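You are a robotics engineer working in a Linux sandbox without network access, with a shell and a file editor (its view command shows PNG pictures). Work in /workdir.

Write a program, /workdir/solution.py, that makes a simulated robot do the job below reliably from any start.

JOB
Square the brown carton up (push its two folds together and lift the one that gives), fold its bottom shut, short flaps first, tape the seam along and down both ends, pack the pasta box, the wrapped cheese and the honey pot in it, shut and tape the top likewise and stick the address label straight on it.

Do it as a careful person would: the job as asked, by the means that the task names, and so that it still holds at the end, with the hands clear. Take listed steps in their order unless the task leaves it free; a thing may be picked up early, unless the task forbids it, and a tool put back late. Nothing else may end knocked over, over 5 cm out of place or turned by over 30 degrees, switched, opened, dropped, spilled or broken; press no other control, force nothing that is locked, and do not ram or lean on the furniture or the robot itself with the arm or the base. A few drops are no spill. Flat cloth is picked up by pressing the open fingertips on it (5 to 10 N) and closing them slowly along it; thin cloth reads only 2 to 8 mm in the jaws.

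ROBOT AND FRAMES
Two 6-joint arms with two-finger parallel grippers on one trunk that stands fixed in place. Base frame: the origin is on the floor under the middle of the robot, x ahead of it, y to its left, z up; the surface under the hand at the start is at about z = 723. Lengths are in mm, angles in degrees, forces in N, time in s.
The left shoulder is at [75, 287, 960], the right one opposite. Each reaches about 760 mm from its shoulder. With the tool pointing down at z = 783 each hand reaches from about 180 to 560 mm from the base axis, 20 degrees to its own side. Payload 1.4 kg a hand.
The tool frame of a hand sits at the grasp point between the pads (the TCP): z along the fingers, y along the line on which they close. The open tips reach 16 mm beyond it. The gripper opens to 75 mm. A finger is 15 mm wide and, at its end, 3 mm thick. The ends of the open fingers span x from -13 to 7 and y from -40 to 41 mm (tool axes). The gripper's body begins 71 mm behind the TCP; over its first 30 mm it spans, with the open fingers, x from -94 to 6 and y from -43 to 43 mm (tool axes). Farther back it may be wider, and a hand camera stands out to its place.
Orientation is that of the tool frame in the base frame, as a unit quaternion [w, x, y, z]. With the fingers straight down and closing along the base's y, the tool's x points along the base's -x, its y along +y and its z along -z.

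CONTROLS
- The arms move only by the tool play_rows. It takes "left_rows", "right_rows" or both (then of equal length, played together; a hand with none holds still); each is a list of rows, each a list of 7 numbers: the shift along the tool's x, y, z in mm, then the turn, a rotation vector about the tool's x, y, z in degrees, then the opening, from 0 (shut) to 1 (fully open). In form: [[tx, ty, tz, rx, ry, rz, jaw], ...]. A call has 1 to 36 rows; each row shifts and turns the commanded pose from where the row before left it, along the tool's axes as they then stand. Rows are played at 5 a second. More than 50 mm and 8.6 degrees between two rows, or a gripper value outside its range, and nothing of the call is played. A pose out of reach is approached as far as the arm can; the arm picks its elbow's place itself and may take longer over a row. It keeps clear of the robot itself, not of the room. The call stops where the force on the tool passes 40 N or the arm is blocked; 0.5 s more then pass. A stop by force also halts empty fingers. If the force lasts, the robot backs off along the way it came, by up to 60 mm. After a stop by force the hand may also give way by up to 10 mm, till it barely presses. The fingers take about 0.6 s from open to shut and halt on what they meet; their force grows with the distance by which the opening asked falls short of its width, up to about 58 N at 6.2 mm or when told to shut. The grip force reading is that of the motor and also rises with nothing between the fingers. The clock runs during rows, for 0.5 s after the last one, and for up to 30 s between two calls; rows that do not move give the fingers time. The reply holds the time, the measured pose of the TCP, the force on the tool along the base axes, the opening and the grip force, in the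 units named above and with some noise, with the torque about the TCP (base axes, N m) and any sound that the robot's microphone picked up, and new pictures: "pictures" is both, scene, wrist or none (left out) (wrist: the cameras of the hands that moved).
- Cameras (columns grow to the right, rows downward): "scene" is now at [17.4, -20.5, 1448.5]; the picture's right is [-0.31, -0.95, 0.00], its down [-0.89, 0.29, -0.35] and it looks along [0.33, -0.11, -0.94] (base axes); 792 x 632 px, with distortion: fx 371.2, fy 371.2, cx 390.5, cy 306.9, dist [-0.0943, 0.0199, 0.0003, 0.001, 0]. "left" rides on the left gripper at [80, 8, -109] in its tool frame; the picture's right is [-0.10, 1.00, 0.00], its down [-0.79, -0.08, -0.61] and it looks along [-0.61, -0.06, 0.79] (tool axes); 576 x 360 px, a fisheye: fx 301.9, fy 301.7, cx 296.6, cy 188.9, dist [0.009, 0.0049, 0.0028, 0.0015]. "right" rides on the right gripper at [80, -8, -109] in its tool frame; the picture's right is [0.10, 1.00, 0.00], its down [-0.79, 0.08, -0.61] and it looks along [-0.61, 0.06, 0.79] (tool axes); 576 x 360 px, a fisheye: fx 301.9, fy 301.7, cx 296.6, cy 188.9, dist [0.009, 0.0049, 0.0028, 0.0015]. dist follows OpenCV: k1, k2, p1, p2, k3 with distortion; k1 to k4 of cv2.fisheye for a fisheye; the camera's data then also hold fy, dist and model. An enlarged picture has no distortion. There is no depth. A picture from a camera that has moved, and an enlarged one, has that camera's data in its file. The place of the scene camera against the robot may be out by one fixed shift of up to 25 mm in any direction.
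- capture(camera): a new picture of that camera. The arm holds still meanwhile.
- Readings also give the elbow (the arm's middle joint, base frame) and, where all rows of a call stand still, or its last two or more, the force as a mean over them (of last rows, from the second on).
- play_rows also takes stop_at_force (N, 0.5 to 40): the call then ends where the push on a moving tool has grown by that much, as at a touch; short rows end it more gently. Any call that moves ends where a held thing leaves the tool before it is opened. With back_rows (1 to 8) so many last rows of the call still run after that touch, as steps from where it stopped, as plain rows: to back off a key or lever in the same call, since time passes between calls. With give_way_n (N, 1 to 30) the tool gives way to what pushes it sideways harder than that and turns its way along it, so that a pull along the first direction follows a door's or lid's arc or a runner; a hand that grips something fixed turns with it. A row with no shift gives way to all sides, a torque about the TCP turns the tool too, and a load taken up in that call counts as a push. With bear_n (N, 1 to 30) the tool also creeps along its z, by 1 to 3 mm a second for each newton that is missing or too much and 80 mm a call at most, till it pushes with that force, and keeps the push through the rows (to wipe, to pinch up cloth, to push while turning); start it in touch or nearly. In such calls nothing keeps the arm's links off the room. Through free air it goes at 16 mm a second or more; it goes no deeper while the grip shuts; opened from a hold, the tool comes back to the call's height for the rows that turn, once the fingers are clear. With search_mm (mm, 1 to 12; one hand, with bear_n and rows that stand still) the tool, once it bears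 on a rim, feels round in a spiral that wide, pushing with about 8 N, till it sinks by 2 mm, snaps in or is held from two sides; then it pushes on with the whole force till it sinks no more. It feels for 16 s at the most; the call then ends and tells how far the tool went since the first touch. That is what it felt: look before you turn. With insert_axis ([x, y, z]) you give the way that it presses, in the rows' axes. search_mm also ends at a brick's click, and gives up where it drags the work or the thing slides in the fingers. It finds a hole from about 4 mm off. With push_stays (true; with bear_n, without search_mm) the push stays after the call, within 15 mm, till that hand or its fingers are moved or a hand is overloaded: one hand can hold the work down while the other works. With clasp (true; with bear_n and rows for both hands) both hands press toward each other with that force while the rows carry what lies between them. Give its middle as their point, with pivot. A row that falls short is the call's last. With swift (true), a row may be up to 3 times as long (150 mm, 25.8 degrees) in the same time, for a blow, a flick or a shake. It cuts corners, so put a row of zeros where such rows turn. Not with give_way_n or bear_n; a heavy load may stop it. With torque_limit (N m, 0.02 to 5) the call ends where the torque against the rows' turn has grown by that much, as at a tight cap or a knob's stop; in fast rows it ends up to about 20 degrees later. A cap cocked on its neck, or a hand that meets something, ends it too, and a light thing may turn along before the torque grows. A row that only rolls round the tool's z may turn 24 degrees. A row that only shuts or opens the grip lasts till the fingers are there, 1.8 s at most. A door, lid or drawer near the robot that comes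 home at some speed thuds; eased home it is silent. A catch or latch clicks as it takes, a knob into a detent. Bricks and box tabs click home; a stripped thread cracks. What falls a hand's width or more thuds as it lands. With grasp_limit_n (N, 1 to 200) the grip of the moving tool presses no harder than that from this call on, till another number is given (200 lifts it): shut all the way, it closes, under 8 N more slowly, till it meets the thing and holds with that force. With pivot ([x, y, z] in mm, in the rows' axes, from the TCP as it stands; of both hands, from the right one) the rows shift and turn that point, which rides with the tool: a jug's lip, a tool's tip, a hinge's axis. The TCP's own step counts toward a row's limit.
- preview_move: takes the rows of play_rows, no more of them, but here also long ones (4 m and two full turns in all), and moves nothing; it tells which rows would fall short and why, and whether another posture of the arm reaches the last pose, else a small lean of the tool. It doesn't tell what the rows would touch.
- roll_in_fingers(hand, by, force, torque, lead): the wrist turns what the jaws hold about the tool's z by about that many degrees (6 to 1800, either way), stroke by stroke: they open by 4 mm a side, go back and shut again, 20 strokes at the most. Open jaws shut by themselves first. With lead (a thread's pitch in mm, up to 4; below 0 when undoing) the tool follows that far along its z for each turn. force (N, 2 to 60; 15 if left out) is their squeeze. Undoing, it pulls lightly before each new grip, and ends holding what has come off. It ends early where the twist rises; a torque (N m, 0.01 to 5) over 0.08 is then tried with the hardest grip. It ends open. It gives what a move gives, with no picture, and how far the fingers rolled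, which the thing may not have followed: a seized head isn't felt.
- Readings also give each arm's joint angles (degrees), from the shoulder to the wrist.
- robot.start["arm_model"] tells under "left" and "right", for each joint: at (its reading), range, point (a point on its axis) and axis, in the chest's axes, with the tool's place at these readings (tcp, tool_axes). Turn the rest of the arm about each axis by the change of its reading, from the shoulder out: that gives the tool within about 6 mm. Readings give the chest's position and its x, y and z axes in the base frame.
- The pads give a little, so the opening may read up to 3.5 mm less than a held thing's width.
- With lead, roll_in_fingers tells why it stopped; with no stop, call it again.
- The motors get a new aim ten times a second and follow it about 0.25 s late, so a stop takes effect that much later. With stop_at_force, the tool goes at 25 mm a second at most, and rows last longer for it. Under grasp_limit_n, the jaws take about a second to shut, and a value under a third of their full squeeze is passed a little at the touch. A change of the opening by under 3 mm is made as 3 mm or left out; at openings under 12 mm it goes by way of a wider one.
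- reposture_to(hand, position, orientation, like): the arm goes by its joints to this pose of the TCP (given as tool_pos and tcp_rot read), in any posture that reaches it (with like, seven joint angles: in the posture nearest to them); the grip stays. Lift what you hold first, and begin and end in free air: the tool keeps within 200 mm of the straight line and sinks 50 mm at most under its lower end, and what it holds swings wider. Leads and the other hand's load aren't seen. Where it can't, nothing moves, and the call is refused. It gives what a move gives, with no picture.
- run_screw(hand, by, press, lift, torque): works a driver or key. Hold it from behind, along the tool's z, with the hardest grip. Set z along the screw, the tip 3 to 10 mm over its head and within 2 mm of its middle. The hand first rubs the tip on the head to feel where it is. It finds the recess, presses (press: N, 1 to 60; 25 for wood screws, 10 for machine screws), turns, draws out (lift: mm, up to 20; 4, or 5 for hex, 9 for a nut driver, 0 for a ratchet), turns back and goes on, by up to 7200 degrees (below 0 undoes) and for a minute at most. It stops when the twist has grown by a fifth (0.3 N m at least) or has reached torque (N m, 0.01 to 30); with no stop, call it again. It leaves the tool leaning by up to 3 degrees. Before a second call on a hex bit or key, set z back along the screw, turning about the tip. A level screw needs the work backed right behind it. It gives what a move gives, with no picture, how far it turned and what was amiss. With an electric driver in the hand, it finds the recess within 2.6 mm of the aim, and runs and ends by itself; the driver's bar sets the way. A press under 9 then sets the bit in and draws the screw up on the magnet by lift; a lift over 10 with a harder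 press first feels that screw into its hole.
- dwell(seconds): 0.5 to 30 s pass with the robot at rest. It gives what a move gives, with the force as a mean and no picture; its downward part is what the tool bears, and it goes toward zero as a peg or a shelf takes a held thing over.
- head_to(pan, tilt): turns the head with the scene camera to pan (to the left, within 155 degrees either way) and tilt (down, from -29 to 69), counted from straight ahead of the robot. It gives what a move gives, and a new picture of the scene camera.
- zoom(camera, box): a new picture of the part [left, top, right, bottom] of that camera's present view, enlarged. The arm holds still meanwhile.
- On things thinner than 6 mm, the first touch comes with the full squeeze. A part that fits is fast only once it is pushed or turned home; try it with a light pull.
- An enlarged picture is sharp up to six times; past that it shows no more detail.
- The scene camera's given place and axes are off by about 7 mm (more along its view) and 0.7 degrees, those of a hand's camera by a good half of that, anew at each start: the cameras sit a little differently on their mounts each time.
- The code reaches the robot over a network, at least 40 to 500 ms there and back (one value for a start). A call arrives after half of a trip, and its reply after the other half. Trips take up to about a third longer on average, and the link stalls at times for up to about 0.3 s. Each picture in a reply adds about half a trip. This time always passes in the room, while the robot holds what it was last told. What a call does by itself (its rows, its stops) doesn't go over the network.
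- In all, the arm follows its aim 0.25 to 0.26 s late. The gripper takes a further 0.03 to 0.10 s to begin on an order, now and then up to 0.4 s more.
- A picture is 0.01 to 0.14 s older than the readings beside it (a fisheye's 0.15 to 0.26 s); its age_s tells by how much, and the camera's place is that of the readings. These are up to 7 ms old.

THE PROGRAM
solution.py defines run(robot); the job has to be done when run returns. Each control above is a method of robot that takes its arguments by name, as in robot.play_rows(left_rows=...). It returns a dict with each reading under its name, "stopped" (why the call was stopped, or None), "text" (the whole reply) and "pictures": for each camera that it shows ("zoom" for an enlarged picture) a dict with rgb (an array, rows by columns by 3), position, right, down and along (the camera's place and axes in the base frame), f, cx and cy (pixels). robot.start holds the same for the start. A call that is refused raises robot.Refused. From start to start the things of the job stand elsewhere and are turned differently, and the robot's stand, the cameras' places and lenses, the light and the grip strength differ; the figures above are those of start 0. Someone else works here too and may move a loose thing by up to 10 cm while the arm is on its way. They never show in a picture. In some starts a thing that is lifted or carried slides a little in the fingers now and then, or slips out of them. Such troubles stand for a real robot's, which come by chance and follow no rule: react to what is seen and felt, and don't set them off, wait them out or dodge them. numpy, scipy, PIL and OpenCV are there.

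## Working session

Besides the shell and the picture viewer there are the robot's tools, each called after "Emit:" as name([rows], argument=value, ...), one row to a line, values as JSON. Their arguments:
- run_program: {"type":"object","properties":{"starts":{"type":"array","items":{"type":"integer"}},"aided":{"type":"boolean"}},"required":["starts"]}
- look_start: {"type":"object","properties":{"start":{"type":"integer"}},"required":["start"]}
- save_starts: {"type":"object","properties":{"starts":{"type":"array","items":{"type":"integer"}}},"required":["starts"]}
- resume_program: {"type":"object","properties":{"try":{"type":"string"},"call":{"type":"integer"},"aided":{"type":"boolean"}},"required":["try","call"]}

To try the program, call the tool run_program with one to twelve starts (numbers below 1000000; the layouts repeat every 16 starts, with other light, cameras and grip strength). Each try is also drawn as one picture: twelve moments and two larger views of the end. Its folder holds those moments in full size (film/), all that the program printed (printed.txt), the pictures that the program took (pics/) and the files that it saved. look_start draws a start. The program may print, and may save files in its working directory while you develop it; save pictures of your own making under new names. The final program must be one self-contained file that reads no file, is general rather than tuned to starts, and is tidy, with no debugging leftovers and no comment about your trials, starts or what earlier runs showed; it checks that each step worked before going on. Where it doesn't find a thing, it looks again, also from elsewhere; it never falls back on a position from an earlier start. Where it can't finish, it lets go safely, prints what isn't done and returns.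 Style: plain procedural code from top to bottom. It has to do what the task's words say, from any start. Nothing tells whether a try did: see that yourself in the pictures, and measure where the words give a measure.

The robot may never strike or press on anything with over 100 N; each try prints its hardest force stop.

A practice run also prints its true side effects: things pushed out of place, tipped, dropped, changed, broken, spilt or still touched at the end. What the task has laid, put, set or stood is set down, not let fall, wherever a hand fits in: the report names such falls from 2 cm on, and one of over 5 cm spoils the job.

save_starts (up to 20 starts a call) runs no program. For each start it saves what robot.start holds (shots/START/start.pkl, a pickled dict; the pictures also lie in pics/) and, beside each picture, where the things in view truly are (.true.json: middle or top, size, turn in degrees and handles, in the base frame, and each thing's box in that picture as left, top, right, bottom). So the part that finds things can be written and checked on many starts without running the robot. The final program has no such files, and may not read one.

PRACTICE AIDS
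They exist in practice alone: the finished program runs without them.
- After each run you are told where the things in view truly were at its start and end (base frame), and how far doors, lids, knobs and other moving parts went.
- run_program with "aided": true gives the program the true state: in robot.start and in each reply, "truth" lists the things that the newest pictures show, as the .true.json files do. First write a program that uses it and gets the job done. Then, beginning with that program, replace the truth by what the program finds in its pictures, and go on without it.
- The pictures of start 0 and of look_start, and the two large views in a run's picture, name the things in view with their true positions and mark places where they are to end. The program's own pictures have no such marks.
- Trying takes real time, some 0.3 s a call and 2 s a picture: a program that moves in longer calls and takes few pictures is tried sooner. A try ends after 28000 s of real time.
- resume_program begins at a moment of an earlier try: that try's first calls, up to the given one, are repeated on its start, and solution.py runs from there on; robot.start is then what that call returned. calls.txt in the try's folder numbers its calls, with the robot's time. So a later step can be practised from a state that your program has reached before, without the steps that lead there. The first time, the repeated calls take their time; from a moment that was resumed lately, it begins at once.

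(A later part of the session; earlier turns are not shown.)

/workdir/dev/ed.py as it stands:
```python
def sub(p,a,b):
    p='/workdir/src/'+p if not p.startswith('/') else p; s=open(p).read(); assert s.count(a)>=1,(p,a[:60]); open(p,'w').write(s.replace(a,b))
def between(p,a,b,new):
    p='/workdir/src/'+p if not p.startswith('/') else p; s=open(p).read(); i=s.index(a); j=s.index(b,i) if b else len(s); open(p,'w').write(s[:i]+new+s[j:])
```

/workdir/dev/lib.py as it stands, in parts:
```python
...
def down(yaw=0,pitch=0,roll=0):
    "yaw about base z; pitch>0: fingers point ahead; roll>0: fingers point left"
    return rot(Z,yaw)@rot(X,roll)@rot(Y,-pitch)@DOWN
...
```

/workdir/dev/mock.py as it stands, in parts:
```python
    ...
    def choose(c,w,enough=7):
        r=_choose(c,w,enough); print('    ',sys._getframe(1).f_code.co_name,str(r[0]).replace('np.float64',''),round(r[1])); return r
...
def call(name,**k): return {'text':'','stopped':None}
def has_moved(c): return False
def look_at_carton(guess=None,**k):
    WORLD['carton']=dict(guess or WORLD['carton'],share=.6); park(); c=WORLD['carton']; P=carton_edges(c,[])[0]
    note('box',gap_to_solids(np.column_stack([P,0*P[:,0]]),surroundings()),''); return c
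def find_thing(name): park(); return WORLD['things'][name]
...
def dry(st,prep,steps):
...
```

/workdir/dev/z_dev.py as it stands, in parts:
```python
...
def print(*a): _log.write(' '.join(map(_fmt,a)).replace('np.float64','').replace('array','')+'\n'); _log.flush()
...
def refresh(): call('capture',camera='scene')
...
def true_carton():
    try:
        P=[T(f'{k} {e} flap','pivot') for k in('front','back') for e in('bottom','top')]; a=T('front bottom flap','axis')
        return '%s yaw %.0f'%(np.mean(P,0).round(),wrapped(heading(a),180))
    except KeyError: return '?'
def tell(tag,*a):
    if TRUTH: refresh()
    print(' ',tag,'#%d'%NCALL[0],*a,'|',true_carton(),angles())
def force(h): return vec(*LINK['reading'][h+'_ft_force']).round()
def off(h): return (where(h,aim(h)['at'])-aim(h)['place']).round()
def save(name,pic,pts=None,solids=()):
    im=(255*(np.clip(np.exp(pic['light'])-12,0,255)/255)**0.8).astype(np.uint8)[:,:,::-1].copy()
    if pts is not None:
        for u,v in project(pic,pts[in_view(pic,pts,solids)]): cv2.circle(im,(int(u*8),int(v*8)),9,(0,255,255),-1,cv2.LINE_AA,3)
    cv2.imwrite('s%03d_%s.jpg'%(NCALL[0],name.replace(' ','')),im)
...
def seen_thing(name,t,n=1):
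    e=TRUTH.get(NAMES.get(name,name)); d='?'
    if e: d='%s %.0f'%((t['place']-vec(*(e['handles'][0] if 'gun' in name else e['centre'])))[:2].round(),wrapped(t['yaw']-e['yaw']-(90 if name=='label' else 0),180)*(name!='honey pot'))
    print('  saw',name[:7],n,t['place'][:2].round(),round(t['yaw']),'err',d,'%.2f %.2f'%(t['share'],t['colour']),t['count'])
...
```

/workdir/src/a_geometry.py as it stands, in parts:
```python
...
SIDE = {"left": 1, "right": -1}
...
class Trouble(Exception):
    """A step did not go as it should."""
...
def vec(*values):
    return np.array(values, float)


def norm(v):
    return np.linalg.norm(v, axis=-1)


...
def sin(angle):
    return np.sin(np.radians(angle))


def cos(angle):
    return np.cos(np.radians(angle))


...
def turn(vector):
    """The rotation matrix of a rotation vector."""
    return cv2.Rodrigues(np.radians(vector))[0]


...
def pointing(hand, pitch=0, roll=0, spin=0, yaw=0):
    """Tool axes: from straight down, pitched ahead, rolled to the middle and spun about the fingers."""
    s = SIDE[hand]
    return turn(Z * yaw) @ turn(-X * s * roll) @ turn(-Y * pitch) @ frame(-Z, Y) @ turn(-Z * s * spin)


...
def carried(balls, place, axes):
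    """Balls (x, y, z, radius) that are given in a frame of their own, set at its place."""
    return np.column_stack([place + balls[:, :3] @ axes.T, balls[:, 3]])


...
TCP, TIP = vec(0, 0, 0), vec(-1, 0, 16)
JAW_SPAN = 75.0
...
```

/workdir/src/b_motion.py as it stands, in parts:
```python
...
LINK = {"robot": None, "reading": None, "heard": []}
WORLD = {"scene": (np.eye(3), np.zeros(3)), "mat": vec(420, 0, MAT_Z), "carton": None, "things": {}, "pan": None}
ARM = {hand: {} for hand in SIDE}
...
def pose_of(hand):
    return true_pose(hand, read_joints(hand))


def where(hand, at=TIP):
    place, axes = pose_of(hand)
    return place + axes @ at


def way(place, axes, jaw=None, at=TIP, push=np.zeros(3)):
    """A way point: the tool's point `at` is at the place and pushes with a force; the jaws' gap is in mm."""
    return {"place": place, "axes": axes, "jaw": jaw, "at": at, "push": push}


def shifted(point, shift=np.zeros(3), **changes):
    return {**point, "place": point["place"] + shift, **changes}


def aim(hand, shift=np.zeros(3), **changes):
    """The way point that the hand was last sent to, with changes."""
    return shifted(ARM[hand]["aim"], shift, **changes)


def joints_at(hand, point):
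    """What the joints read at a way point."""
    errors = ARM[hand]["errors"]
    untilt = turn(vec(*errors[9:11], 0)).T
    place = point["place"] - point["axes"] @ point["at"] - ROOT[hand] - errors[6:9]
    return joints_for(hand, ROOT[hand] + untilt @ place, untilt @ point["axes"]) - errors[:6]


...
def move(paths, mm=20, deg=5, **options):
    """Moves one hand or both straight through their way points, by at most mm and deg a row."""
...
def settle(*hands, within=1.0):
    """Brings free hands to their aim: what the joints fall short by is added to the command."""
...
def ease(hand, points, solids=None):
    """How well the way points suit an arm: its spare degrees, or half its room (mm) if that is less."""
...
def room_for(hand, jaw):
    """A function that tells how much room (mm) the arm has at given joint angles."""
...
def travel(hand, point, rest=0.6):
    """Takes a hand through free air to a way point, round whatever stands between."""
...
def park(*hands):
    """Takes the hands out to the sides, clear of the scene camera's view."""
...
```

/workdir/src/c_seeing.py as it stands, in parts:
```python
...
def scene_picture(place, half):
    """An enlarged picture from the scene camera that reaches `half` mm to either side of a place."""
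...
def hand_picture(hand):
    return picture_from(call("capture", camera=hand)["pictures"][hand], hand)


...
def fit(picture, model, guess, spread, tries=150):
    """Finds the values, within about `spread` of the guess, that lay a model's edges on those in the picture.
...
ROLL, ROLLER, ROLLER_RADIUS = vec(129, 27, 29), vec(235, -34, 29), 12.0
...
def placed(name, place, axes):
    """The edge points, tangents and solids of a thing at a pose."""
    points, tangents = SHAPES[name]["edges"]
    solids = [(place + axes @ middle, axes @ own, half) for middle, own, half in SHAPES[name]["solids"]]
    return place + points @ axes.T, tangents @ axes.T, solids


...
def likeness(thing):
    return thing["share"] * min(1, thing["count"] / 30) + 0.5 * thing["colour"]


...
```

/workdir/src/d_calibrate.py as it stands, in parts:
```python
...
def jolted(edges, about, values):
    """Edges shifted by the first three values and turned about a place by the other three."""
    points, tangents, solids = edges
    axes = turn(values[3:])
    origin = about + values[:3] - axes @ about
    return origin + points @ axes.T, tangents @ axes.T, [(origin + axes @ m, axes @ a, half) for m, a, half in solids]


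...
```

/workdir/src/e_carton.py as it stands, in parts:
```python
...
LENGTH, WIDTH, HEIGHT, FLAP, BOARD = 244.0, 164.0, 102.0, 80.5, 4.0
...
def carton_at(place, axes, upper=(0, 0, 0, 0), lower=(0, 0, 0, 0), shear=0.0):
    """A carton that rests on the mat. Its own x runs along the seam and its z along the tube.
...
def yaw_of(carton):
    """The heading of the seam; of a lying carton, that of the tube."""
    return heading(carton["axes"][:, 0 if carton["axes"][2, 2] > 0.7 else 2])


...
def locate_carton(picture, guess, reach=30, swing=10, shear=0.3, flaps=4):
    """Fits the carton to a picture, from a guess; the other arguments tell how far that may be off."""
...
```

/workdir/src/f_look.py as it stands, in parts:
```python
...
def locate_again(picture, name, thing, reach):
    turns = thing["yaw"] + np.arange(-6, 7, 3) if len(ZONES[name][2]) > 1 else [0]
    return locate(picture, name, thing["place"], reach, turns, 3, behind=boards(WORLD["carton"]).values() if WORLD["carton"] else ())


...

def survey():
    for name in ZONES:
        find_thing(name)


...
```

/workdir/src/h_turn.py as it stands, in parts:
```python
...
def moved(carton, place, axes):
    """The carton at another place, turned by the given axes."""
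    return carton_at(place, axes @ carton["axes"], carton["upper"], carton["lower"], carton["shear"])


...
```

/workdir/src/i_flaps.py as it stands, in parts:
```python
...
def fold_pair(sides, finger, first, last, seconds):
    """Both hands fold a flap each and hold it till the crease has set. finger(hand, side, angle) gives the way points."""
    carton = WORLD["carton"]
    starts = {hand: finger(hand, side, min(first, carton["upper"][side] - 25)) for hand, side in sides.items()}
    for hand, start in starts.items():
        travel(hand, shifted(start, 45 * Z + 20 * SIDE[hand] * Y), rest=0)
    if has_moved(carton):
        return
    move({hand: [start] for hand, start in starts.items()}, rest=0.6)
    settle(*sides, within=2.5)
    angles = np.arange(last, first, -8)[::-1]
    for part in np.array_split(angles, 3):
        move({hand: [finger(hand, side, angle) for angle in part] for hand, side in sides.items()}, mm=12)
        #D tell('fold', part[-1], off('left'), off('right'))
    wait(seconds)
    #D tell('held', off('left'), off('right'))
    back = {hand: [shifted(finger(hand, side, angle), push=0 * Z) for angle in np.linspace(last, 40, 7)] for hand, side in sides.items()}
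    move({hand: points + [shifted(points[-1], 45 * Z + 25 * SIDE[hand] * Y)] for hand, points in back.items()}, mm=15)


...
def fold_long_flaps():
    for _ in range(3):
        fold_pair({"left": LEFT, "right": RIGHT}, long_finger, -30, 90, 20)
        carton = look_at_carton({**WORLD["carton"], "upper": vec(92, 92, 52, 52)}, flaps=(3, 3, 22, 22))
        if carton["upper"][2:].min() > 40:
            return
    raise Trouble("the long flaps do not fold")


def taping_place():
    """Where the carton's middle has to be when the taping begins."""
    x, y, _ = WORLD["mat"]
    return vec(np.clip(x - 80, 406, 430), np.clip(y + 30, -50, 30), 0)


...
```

```bash
cd /workdir; python3 - <<'E'
exec(open('dev/ed.py').read())
sub('i_flaps.py','''        travel(hand, shifted(start, 45 * Z + 20 * SIDE[hand] * Y), rest=0)''','''        travel(hand, shifted(start, 45 * Z + 20 * SIDE[hand] * Y, axes=turn(-20 * SIDE[hand] * X) @ start["axes"]), rest=0)''')
sub('i_flaps.py','carton["upper"][2:].min() > 40','carton["upper"][2:].min() > 42')
sub('f_look.py','def has_moved','''def track_carton(guess):
    """Finds the carton close to a guess with the hands where they are; if they hide it, the guess stands."""
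    now = locate_carton(scene_picture(guess["middle"], 290), guess, 20, 5, 0.3, 0)
    #D print('  track', '%.2f' % now['share'], now['count'], now['middle'] - guess['middle'], yaw_of(now) - yaw_of(guess), '|', now['middle'].round(), round(yaw_of(now)), true_carton())
    WORLD["carton"] = now if now["count"] > 60 and now["share"] > 0.4 else guess
    return WORLD["carton"]


def has_moved''')
sub('f_look.py','def survey','''def confirmed(hand, name):
    """Looks at a thing with the camera of the hand over it; gives nothing if it has been moved meanwhile."""
    thing, picture = WORLD["things"][name], hand_picture(hand)
    now = locate_again(picture, name, thing, 15)
    #D e = placed(name, now['place'], now['axes']); save(name, picture, e[0], e[2]); refresh(); seen_thing(name, now, 0); print('     shift', now['place'] - thing['place'])
    if likeness(now) > 0.55 and now["share"] > 0.4 and norm(now["place"] - thing["place"]) < 14:
        WORLD["things"][name] = now
        return now


def survey''')
E
cat > src/j_tape.py <<'E'
# ---------------------------------------------------------------- taping

GUN_BALLS = np.array([(x, 0, 29, 19) for x in (-48, -16, 16, 48)] + [(80, -5, 29, 25), (200, -18, 29, 32), (226, -26, 29, 28)]
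                     + [(*ROLL + 30 * vec(cos(a), sin(a), 0), 31) for a in range(0, 360, 60)], float)
WALL_REACH = LENGTH / 2 + BOARD / 2 + ROLLER_RADIUS


def hold_gun(place, axes):
    """Notes the pose that the tape gun has in the right hand."""
    ARM["right"]["load"] = {"weight": 4.5, "middle": place + axes @ vec(95, 12, 29), "balls": carried(GUN_BALLS, place, axes), "pose": (place, axes)}


def check_gun():
    """Measures how the gun sits in the fingers, with the hand's own camera."""
    picture, (place, axes) = hand_picture("right"), pose_of("right")
    origin, own = ARM["right"]["load"]["pose"]
    edges = placed("tape gun", origin, own)
    result = fit(picture, lambda v: (lambda p, t, solids: (place + p @ axes.T, t @ axes.T, [(place + axes @ m, axes @ a, half) for m, a, half in solids]))(
        *jolted(edges, TCP, v)), np.zeros(6), vec(4, 1.5, 4, 1.5, 4, 1.5))
    #D e = jolted(edges, TCP, result['values']); save('inhand', picture, place + e[0] @ axes.T); print('  inhand', result['values'], '%.2f' % result['share'], result['count'], read_gap('right'))
    if read_gap("right") < 12:
        raise Trouble("the tape gun has slipped out of the fingers")
    if result["share"] > 0.45:
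        twist = turn(result["values"][3:])
        hold_gun(result["values"][:3] + twist @ origin, twist @ own)


def handle_way(gun, pitch):
    return way(gun["place"] + gun["axes"] @ vec(40, 0, 26), pointing("right", pitch, yaw=gun["yaw"]), 55, TCP)


def take_gun():
    for _ in range(4):
        gun = find_thing("tape gun")
        pitch, _ = choose((40, 36, 32, 28, 24), lambda pitch: ease("right", [handle_way(gun, pitch)]), 3)
        #D print('  gun pitch', pitch)
        travel("right", shifted(handle_way(gun, pitch), 65 * Z), rest=1.2)
        gun = confirmed("right", "tape gun")
        if not gun:
            continue
        grasp = handle_way(gun, pitch)
        move({"right": [shifted(grasp, 40 * Z), grasp]}, mm=12, rest=0.6)
        settle("right", within=1.5)
        move({"right": [aim("right", jaw=0)]}, grasp_limit_n=200, rest=0.8)
        if abs(read_gap("right") - 22) < 5:
            place, axes = pose_of("right")
            hold_gun(axes.T @ (gun["place"] - place), axes.T @ gun["axes"])
            WORLD["gun's place"] = WORLD["things"].pop("tape gun")
            move({"right": [aim("right", 10 * Z), aim("right", 130 * Z + 25 * X)]}, mm=10, rest=1.2)
            return check_gun()
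        move({"right": [aim("right", jaw=60)]}, rest=0.6)
        move({"right": [aim("right", 90 * Z)]})
    raise Trouble("the tape gun is not caught")


def put_gun_back():
    gun, (origin, own) = WORLD["gun's place"], ARM["right"]["load"]["pose"]
    lying = way(gun["place"], gun["axes"] @ own.T, 0, origin)
    travel("right", shifted(lying, 110 * Z + 20 * X))
    move({"right": [shifted(lying, 16 * Z)]}, mm=12, rest=0.6)
    settle("right", within=2)
    move({"right": [lying]}, mm=4)
    ARM["right"]["load"], WORLD["things"]["tape gun"] = None, gun
    move({"right": [aim("right")]}, rest=0.4)
    #D print('  gun down', off('right'), force('right'))
    move({"right": [aim("right", jaw=55)]}, rest=0.6)
    move({"right": [aim("right", 50 * Z), aim("right", 110 * Z + 20 * X)]}, mm=15)


def on_top(carton, along, aside=0, up=0):
    return carton["middle"] + carton["axes"] @ vec(along, aside, HEIGHT / 2 + BOARD / 2 + up)


def roller_way(carton, along, up, lean, ahead=0, down=0):
    """The gun with its roller in the plane of the seam, leaning from upright, and pressing ahead and down."""
    seam, across, _ = carton["axes"].T
    gun = np.column_stack([seam * sin(lean) - Z * cos(lean), seam * cos(lean) + Z * sin(lean), -across])
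    origin, own = ARM["right"]["load"]["pose"]
    return way(on_top(carton, along, WORLD["steer"], up), gun @ own.T, 0, origin + own @ ROLLER, seam * ahead - Z * down)


def over_edge(carton, end, leans):
    """The roller's way from an end wall round the edge to the top; end is 1 for the far wall and -1 for the near one."""
    return [roller_way(carton, end * (WALL_REACH - ROLLER_RADIUS * (1 - cos(a))), ROLLER_RADIUS * sin(a), lean, -end * 9 * cos(a), 7 * sin(a))
            for a, lean in zip((0, 30, 60, 90), np.linspace(*leans, 4))]


def roll_to(carton, along, lean, **others):
    """Rolls the gun along the top, and steers against what it has strayed from the seam."""
    move({"right": [roller_way(carton, along, ROLLER_RADIUS, lean, 0, 7)], **others}, mm=5, deg=3)
    stray = (where("right", aim("right")["at"]) - carton["middle"]) @ carton["axes"][:, 1]
    WORLD["steer"] = np.clip(WORLD["steer"] - 0.6 * stray, -20, 20)
    #D tell('roll', along, 'stray', stray, off('right'), heard('rip'))


def heard(sound):
    return sum(sound in one for one in LINK["heard"])


def hold_flaps(carton):
    """Presses both long flaps down with the open left fingers, near the carton's near end."""
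    def pressing(along, pitch):
        return way(on_top(carton, along), pointing("left", pitch, yaw=yaw_of(carton)), JAW_SPAN, vec(7, 0, 16), -18 * Z)

    hold = pressing(*choose([(along, pitch) for along in (-95, -80, -65) for pitch in (30, 22, 15)], lambda c: ease("left", [pressing(*c)]), 5)[0])
    travel("left", shifted(hold, 72 * Z, push=0 * Z))
    settle("left", within=2)
    move({"left": [shifted(hold, 8 * Z, push=-8 * Z), hold]}, mm=7, rest=0.4)
    #D tell('hold', off('left'))


def start_tape(carton):
    """Presses the tape's end on the far wall, and rolls up over the edge."""
    WORLD["steer"] = 0
    travel("right", roller_way(carton, WALL_REACH + 25, 60, 24))
    move({"right": [roller_way(carton, WALL_REACH + 16, -36, 14)]}, mm=10, deg=3, rest=1.0)
    check_gun()
    move({"right": [roller_way(carton, WALL_REACH + 14, -36, 14)]}, rest=0.6)
    settle("right", within=2)
    before = heard("rip")
    for newtons in (9, 12, 15):
        move({"right": [roller_way(carton, WALL_REACH, up, lean, -newtons) for up, lean in ((-36, 13), (-22, 14))]}, mm=4, rest=0.4)
        #D tell('wall', newtons, off('right'), heard('rip'))
        if heard("rip") > before:
            return move({"right": over_edge(carton, 1, (17, 24))}, mm=4, deg=3)
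    raise Trouble("the tape does not take on the carton's end")


def push_under_roller(carton):
    """The left fingers push the carton ahead, to where the gun can get down its near end; the roller rides along."""
    def pushing(pitch, depth):
        return way(on_top(carton, -LENGTH / 2 - BOARD / 2, 0, -depth), pointing("left", pitch, yaw=yaw_of(carton)), JAW_SPAN, vec(-9, 0, 16))

    seam = carton["axes"][:, 0]
    start = pushing(*choose(((40, 40), (30, 30), (22, 22), (12, 16)), lambda c: ease("left", [shifted(pushing(*c), -12 * seam)]), 3)[0])
    move({"left": [aim("left", 14 * Z, push=0 * Z), shifted(start, (on_top(carton, 0)[2] + 14 - start["place"][2]) * Z - 12 * seam), shifted(start, -12 * seam)]}, mm=12)
    distance = (505 - carton["middle"][0]) / seam[0]
    ahead, shove = moved(carton, carton["middle"] + seam * distance, np.eye(3)), 6 * seam - 2 * Z
    move({"left": [shifted(start, push=shove)]}, mm=6)
    roll_to(ahead, 30, 38, left=[shifted(start, seam * distance, push=shove)])
    ahead = moved(carton, ahead["middle"] + seam * (seam @ (where("left", start["at"]) - aim("left")["place"]) - 1), np.eye(3))
    move({"left": [aim("left", -20 * seam, push=0 * Z)]}, mm=10)
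    move({"left": [aim("left", 40 * Z + 130 * carton["axes"][:, 1] - 30 * seam, jaw=0)]})
    WORLD["carton"] = ahead
    park("left")
    return track_carton(ahead)


def end_tape(carton):
    """With the left fingers holding the carton, rolls down its near end and tilts the gun till it cuts."""
    def pressing(pitch, spin):
        return way(on_top(carton, 20, 45), pointing("left", pitch, 35, spin, yaw_of(carton)), 0, TIP, -20 * Z)

    room = room_for("left", 0)
    hold = pressing(*choose([(pitch, spin) for pitch in (25, 15, 35) for spin in (-45, -70)],
                            lambda c: room(joints_at("left", shifted(pressing(*c), 40 * Z))), 30)[0])
    travel("left", shifted(hold, 40 * Z, push=0 * Z))
    move({"left": [shifted(hold, 3 * Z, push=0 * Z), hold]}, mm=8)
    move({"right": over_edge(carton, -1, (60, 57))[::-1]}, mm=4, deg=3)
    before, cuts = heard("rip"), heard("snap")
    for newtons in (9, 12, 15):
        move({"right": [roller_way(carton, -WALL_REACH, up, 60, newtons) for up in (-18, -50)]}, mm=4)
        #D tell('wall', newtons, off('right'), heard('rip'))
        if heard("rip") > before:
            break
    for lean in (44, 38, 32, 26):
        move({"right": [roller_way(carton, -WALL_REACH, -56, lean, 10)]}, mm=4, deg=2, rest=0.4)
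        #D tell('cut', lean, off('right'), heard('rip'), heard('snap'))
        if heard("snap") > cuts:
            break
    move({"right": [roller_way(carton, -WALL_REACH - 20, up, 42) for up in (-50, 0)]}, mm=10, deg=4)
    move({"left": [aim("left", 45 * Z, push=0 * Z)]}, mm=12)
    move({"right": [shifted(roller_way(carton, -WALL_REACH - 10, 45, 42), -60 * Y)]}, mm=15)
    return heard("rip") > before and heard("snap") > cuts


def tape_seam():
    """Lays one strip from the far end over the seam to the near end; tells whether all of it has taken."""
    take_gun()
    carton = look_at_carton(flaps=(2, 2, 8, 8))
    hold_flaps(carton)
    carton = track_carton({**carton, "upper": vec(*SHUT)})
    start_tape(carton)
    before = heard("rip")
    for along, lean in ((85, 28), (50, 32)):
        roll_to(carton, along, lean)
    carton = push_under_roller(carton)
    for along, lean in ((-10, 44), (-55, 50), (-105, 55)):
        roll_to(carton, along, lean)
    whole = end_tape(carton)
    #D print('  taped', whole, heard('rip') - before)
    park("left")
    put_gun_back()
    look_at_carton(flaps=(1, 1, 15, 15))
    return whole
E
cat > dev/n9.py <<'E'
exec(open('/workdir/dev/mock.py').read())
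def track_carton(g): WORLD['carton']=g; return g
def confirmed(h,n): WORLD['busy']=n; return WORLD['things'][n]
def check_gun(): pass
_g=read_gap
def read_gap(h): return 22 if h=='right' and sys._getframe(1).f_code.co_name=='take_gun' else _g(h)
N=[0]
def heard(s): N[0]+=1; return N[0]
def prep(): WORLD['carton']=dict(carton_at(taping_place(),turn(Z*20),(92,92,52,52),SHUT if 'top' in sys.argv else (0,0,0,0)),share=.6)
for st in (0,1,3,5,6,9,11,12,14): dry(st,prep,[tape_seam])
E
time python3 dev/n9.py; python3 dev/n9.py top
```

```text
0 tape_seam:spare -23 start_taper; tape_seam:room -4 take_gunr; tape_seam:arms 6 push_under_roller;
1 tape_seam:spare -19 start_taper; tape_seam:room -2 travelr; tape_seam:arms -1 push_under_roller;
3 tape_seam:spare -12 travelr; tape_seam:room -17 take_gunr; tape_seam:arms -0 push_under_roller;
5 tape_seam:spare -12 travelr; tape_seam:room -4 take_gunr; tape_seam:arms 2 push_under_roller;
6 tape_seam:spare -12 travelr; tape_seam:room -14 take_gunr; tape_seam:arms 2 push_under_roller;
9 tape_seam:spare -12 travelr; tape_seam:room -24 take_gunr; tape_seam:arms -0 push_under_roller;
11 tape_seam:spare -12 travelr; tape_seam:room 0 travelr; tape_seam:box -43 ; tape_seam:arms 2 push_under_roller;
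12 tape_seam:spare -12 travelr; tape_seam:arms 1 push_under_roller;
14 tape_seam:spare -12 travelr; tape_seam:room -4 take_gunr; tape_seam:arms 2 push_under_roller;
0 tape_seam:spare -156 travelr; tape_seam:room -23 start_taper; tape_seam:arms -15 roll_to;
1 tape_seam:spare -12 travelr; tape_seam:room -1 take_gunr; tape_seam:arms -14 roll_to;
3 tape_seam:spare -12 travelr; tape_seam:room -17 take_gunr; tape_seam:arms -12 roll_to;
5 tape_seam:spare -12 travelr; tape_seam:room -4 take_gunr; tape_seam:arms -12 roll_to;
6 tape_seam:spare -12 travelr; tape_seam:room -14 take_gunr; tape_seam:arms -12 roll_to;
9 tape_seam:spare -12 travelr; tape_seam:room -24 take_gunr; tape_seam:arms -12 roll_to;
11 tape_seam:spare -12 travelr; tape_seam:room -11 start_taper; tape_seam:box -43 ; tape_seam:arms -11 roll_to;
12 tape_seam:spare -12 travelr; tape_seam:room 8 travelr; tape_seam:arms -13 roll_to;
14 tape_seam:spare -12 travelr; tape_seam:room -4 take_gunr; tape_seam:arms -12 roll_to;
real	0m8.521s
user	0m8.613s
sys	0m0.059s
```

```bash
cd /workdir && ls src dev && wc -l src/*.py && cat src/a_geometry.py
```

```text
dev:
b.py
cal.pkl
cl.py
ed.py
fitk.py
fold.py
gunlib.py
k1.py
kin.py
lib.py
m.py
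mat.pkl
mk.py
mock.py
n1.py
n2.py
n3.py
n4.py
n5.py
n6.py
n7.py
n8.py
n9.py
new.py
off.py
pk.py
s1.py
s10.py
s11.py
s12.py
s13.py
s14.py
s15.py
s16.py
s17.py
s18.py
s19.py
s2.py
s20.py
s21.py
s22.py
s23.py
s24.py
s25.py
s26.py
s3.py
s4.py
s5.py
s6.py
s7.py
s8.py
s9.py
scenes.pkl
su.py
t1.py
t10.py
t11.py
t12.py
t13.py
t14.py
t15.py
t16.py
t17.py
t18.py
t19.py
t2.py
t20.py
t21.py
t22.py
t23.py
t24.py
t25.py
t26.py
t27.py
t28.py
t28b.py
t29.py
t3.py
t30.py
t31.py
t32.py
t33.py
t34.py
t35.py
t36.py
t37.py
t38.py
t39.py
t4.py
t40.py
t41.py
t42.py
t43.py
t44.py
t45.py
t5.py
t6.py
t7.py
t8.py
t9.py
v1.py
v2.py
v3.py
v4.py
vis.py
x1.py
z_dev.py

src:
a_geometry.py
b_motion.py
c_seeing.py
d_calibrate.py
e_carton.py
f_look.py
g_square.py
h_turn.py
i_flaps.py
j_tape.py
y_run.py
  177 src/a_geometry.py
  275 src/b_motion.py
  297 src/c_seeing.py
  143 src/d_calibrate.py
  117 src/e_carton.py
   99 src/f_look.py
  178 src/g_square.py
  129 src/h_turn.py
   72 src/i_flaps.py
  195 src/j_tape.py
   10 src/y_run.py
 1692 total
"""Squares up, shuts, tapes, packs and labels a carton with two arms.

Lengths are in mm, angles in degrees and forces in N. All places are in the frame in which the
scene camera and both arms are brought to agree at the start; it lies close to the base frame.
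"""
import cv2
import numpy as np
from scipy.optimize import least_squares
from scipy.spatial.transform import Rotation

X, Y, Z = np.eye(3)
SIDE = {"left": 1, "right": -1}
OTHER = {"left": "right", "right": "left"}
TABLE_Z, MAT_Z = 720.0, 723.0


class Trouble(Exception):
    """A step did not go as it should."""


# ---------------------------------------------------------------- geometry

def vec(*values):
    return np.array(values, float)


def norm(v):
    return np.linalg.norm(v, axis=-1)


def unit(v):
    return v / norm(v)


def sin(angle):
    return np.sin(np.radians(angle))


def cos(angle):
    return np.cos(np.radians(angle))


def heading(v):
    return np.degrees(np.arctan2(v[1], v[0]))


def wrapped(angle, period=360):
    return (angle + period / 2) % period - period / 2


def turn(vector):
    """The rotation matrix of a rotation vector."""
    return cv2.Rodrigues(np.radians(vector))[0]


def turn_of(matrix):
    """The rotation vector of a rotation matrix."""
    return np.degrees(Rotation.from_matrix(matrix).as_rotvec())


def frame(z, y):
    """Axes with the given z, and with y as near as it can be to the given one."""
    z = unit(z)
    y = unit(y - z * (z @ y))
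    return np.column_stack([np.cross(y, z), y, z])


def pointing(hand, pitch=0, roll=0, spin=0, yaw=0):
    """Tool axes: from straight down, pitched ahead, rolled to the middle and spun about the fingers."""
    s = SIDE[hand]
    return turn(Z * yaw) @ turn(-X * s * roll) @ turn(-Y * pitch) @ frame(-Z, Y) @ turn(-Z * s * spin)


def block(low, high):
    """An upright solid between two corners. A solid is its middle, its axes and its half sizes."""
    low, high = vec(*low), vec(*high)
    return (low + high) / 2, np.eye(3), (high - low) / 2


def gap_to_solids(balls, solids):
    middle, axes, half = (np.array(part) for part in zip(*solids))
    beyond = np.abs((balls[None, :, :3] - middle[:, None]) @ axes) - half[:, None]
    return (norm(np.maximum(beyond, 0)) + np.minimum(beyond.max(2), 0) - balls[:, 3]).min()


def gap_to_balls(a, b):
    return (norm(a[:, None, :3] - b[None, :, :3]) - a[:, None, 3] - b[None, :, 3]).min()


def carried(balls, place, axes):
    """Balls (x, y, z, radius) that are given in a frame of their own, set at its place."""
    return np.column_stack([place + balls[:, :3] @ axes.T, balls[:, 3]])


# ---------------------------------------------------------------- the arms

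LOWEST = vec(-148, -88, 2, -88, 2, -118)
HIGHEST = vec(173, 118, 175, 88, 178, 118)
STIFFNESS = vec(300, 200, 210, 12.5, 12.9, 9.7)  # N m per radian
ROOT = {hand: vec(60, 300 * s, 960) for hand, s in SIDE.items()}
SHOULDER, UPPER_ARM, FOREARM, WRIST, BEND = 20.0, 264.0, 252.2, 74.0, 13.76
WRIST_TO_TCP = vec(44, 0, 166.6)
TCP, TIP = vec(0, 0, 0), vec(-1, 0, 16)
JAW_SPAN = 75.0
OWN_BODY = [block((-200, -445, 0), (160, 445, 862))] + [block((0, y - 62, 0), (122, y + 62, 1010)) for y in (-300, 300)]


def chain(hand, q):
    """For joint angles q: the TCP, the tool's axes, a point on each joint's axis, and these axes."""
    s = SIDE[hand]
    out = vec(cos(q[0]), -s * sin(q[0]), 0)
    across = vec(-out[1], out[0], 0)
    pitch = q[1] + q[2] + q[3]
    upper, fore, last, fifth = (sin(a) * out + cos(a) * Z for a in (q[1], q[1] + q[2] - BEND, pitch, pitch - 90))
    shoulder = ROOT[hand] + SHOULDER * out
    elbow = shoulder + UPPER_ARM * upper
    knuckle = elbow + FOREARM * fore
    wrist = knuckle + WRIST * last
    z = sin(q[4]) * last - s * cos(q[4]) * across
    side = sin(q[4]) * across + s * cos(q[4]) * last
    axes = np.column_stack([-fifth * cos(q[5]) - s * side * sin(q[5]), side * cos(q[5]) - s * fifth * sin(q[5]), z])
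    points = np.array([ROOT[hand], shoulder, elbow, knuckle, wrist, wrist])
    return wrist + axes @ WRIST_TO_TCP, axes, points, np.array([-s * Z, across, across, across, s * fifth, -s * z])


def joints_for(hand, place, axes):
    """The joint angles, elbow up, for a pose of the TCP."""
    s = SIDE[hand]
    wrist = place - axes @ WRIST_TO_TCP - ROOT[hand]
    bearing = heading(wrist)
    out = vec(cos(bearing), sin(bearing), 0)
    z = axes[:, 2]
    pitch = wrapped(heading((z[2], z @ out)) - 135) + 135
    fifth = sin(pitch) * Z - cos(pitch) * out
    ahead, up = norm(wrist[:2]) - SHOULDER - WRIST * sin(pitch), wrist[2] - WRIST * cos(pitch)
    stretch = (ahead ** 2 + up ** 2 - UPPER_ARM ** 2 - FOREARM ** 2) / (2 * UPPER_ARM * FOREARM)
    elbow = np.degrees(np.arccos(np.clip(stretch, -1, 1)))
    shoulder = heading((up, ahead)) - heading((UPPER_ARM + FOREARM * cos(elbow), FOREARM * sin(elbow)))
    swing = np.degrees(np.arcsin(np.clip(z[1] * out[0] - z[0] * out[1], -1, 1)))
    spin = heading((-fifth @ axes[:, 0], fifth @ axes[:, 1]))
    return vec(-s * bearing, shoulder, elbow + BEND, pitch - shoulder - elbow - BEND, 90 + s * swing, -s * spin)


def levers(hand, q, at):
    """How far the tool's point `at` goes for a radian of each joint."""
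    place, axes, points, joint_axes = chain(hand, q)
    return np.cross(joint_axes, place + axes @ at - points)


def spare(hand, q):
    """About how many degrees are left to the joints' limits, to full stretch and to the robot's own body."""
    place, axes, points, _ = chain(hand, q)
    balls = np.vstack([carried(hand_balls(hand, 40), place, axes), np.column_stack([points[3:5], (45, 36)])])
    return min((q - LOWEST).min(), (HIGHEST - q).min(), q[2] - BEND - 12, q[1] + 45, gap_to_solids(balls, OWN_BODY) / 2 - 2)


def hand_balls(hand, jaw):
    """Balls that fill the hand, in its own frame; the first three are its camera."""
    s = SIDE[hand]
    balls = [(85, 8 * s, -122, 22), (45, 4 * s, -128, 8), (10, 2 * s, -130, 8), (-44, 0, -135, 31), (-78, 0, -110, 18)]
    balls += [(x, y, -86, 20) for x in (-76, -44, -12) for y in (-25, 25)]
    balls += [(x, y, -77, 8) for x in (-88, -58, -28, 0) for y in (-37, 37)]
    finger = ((-1, 1, 10, 6), (-4, 3, -4, 8), (-4, 6, -22, 10), (-22, 6, -28, 10), (-6, 10, -44, 13),
              (-36, 10, -46, 13), (-6, 13, -62, 14), (-42, 13, -64, 14), (-80, 13, -66, 14))
    return np.array(balls + [(x, k * (jaw / 2 + y), z, r) for x, y, z, r in finger for k in (-1, 1)], float)


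def arm_balls(hand, q):
    """Balls that fill the arm's links."""
    _, _, points, axes = chain(hand, q)
    _, shoulder, elbow, knuckle, wrist, _ = points
    fifth = SIDE[hand] * axes[4]
    bulge = elbow + 60 * turn(axes[1] * (q[1] + q[2] - 90)) @ Z
    balls = [(*p, 42) for p in np.linspace(shoulder, elbow, 6)[1:]] + [(*p, 36) for p in np.linspace(bulge, knuckle, 7)]
    return np.array(balls + [(*knuckle, 45), (*(knuckle + wrist) / 2 + 35 * fifth, 38), (*wrist + 50 * fifth, 38), (*wrist, 36)])
```

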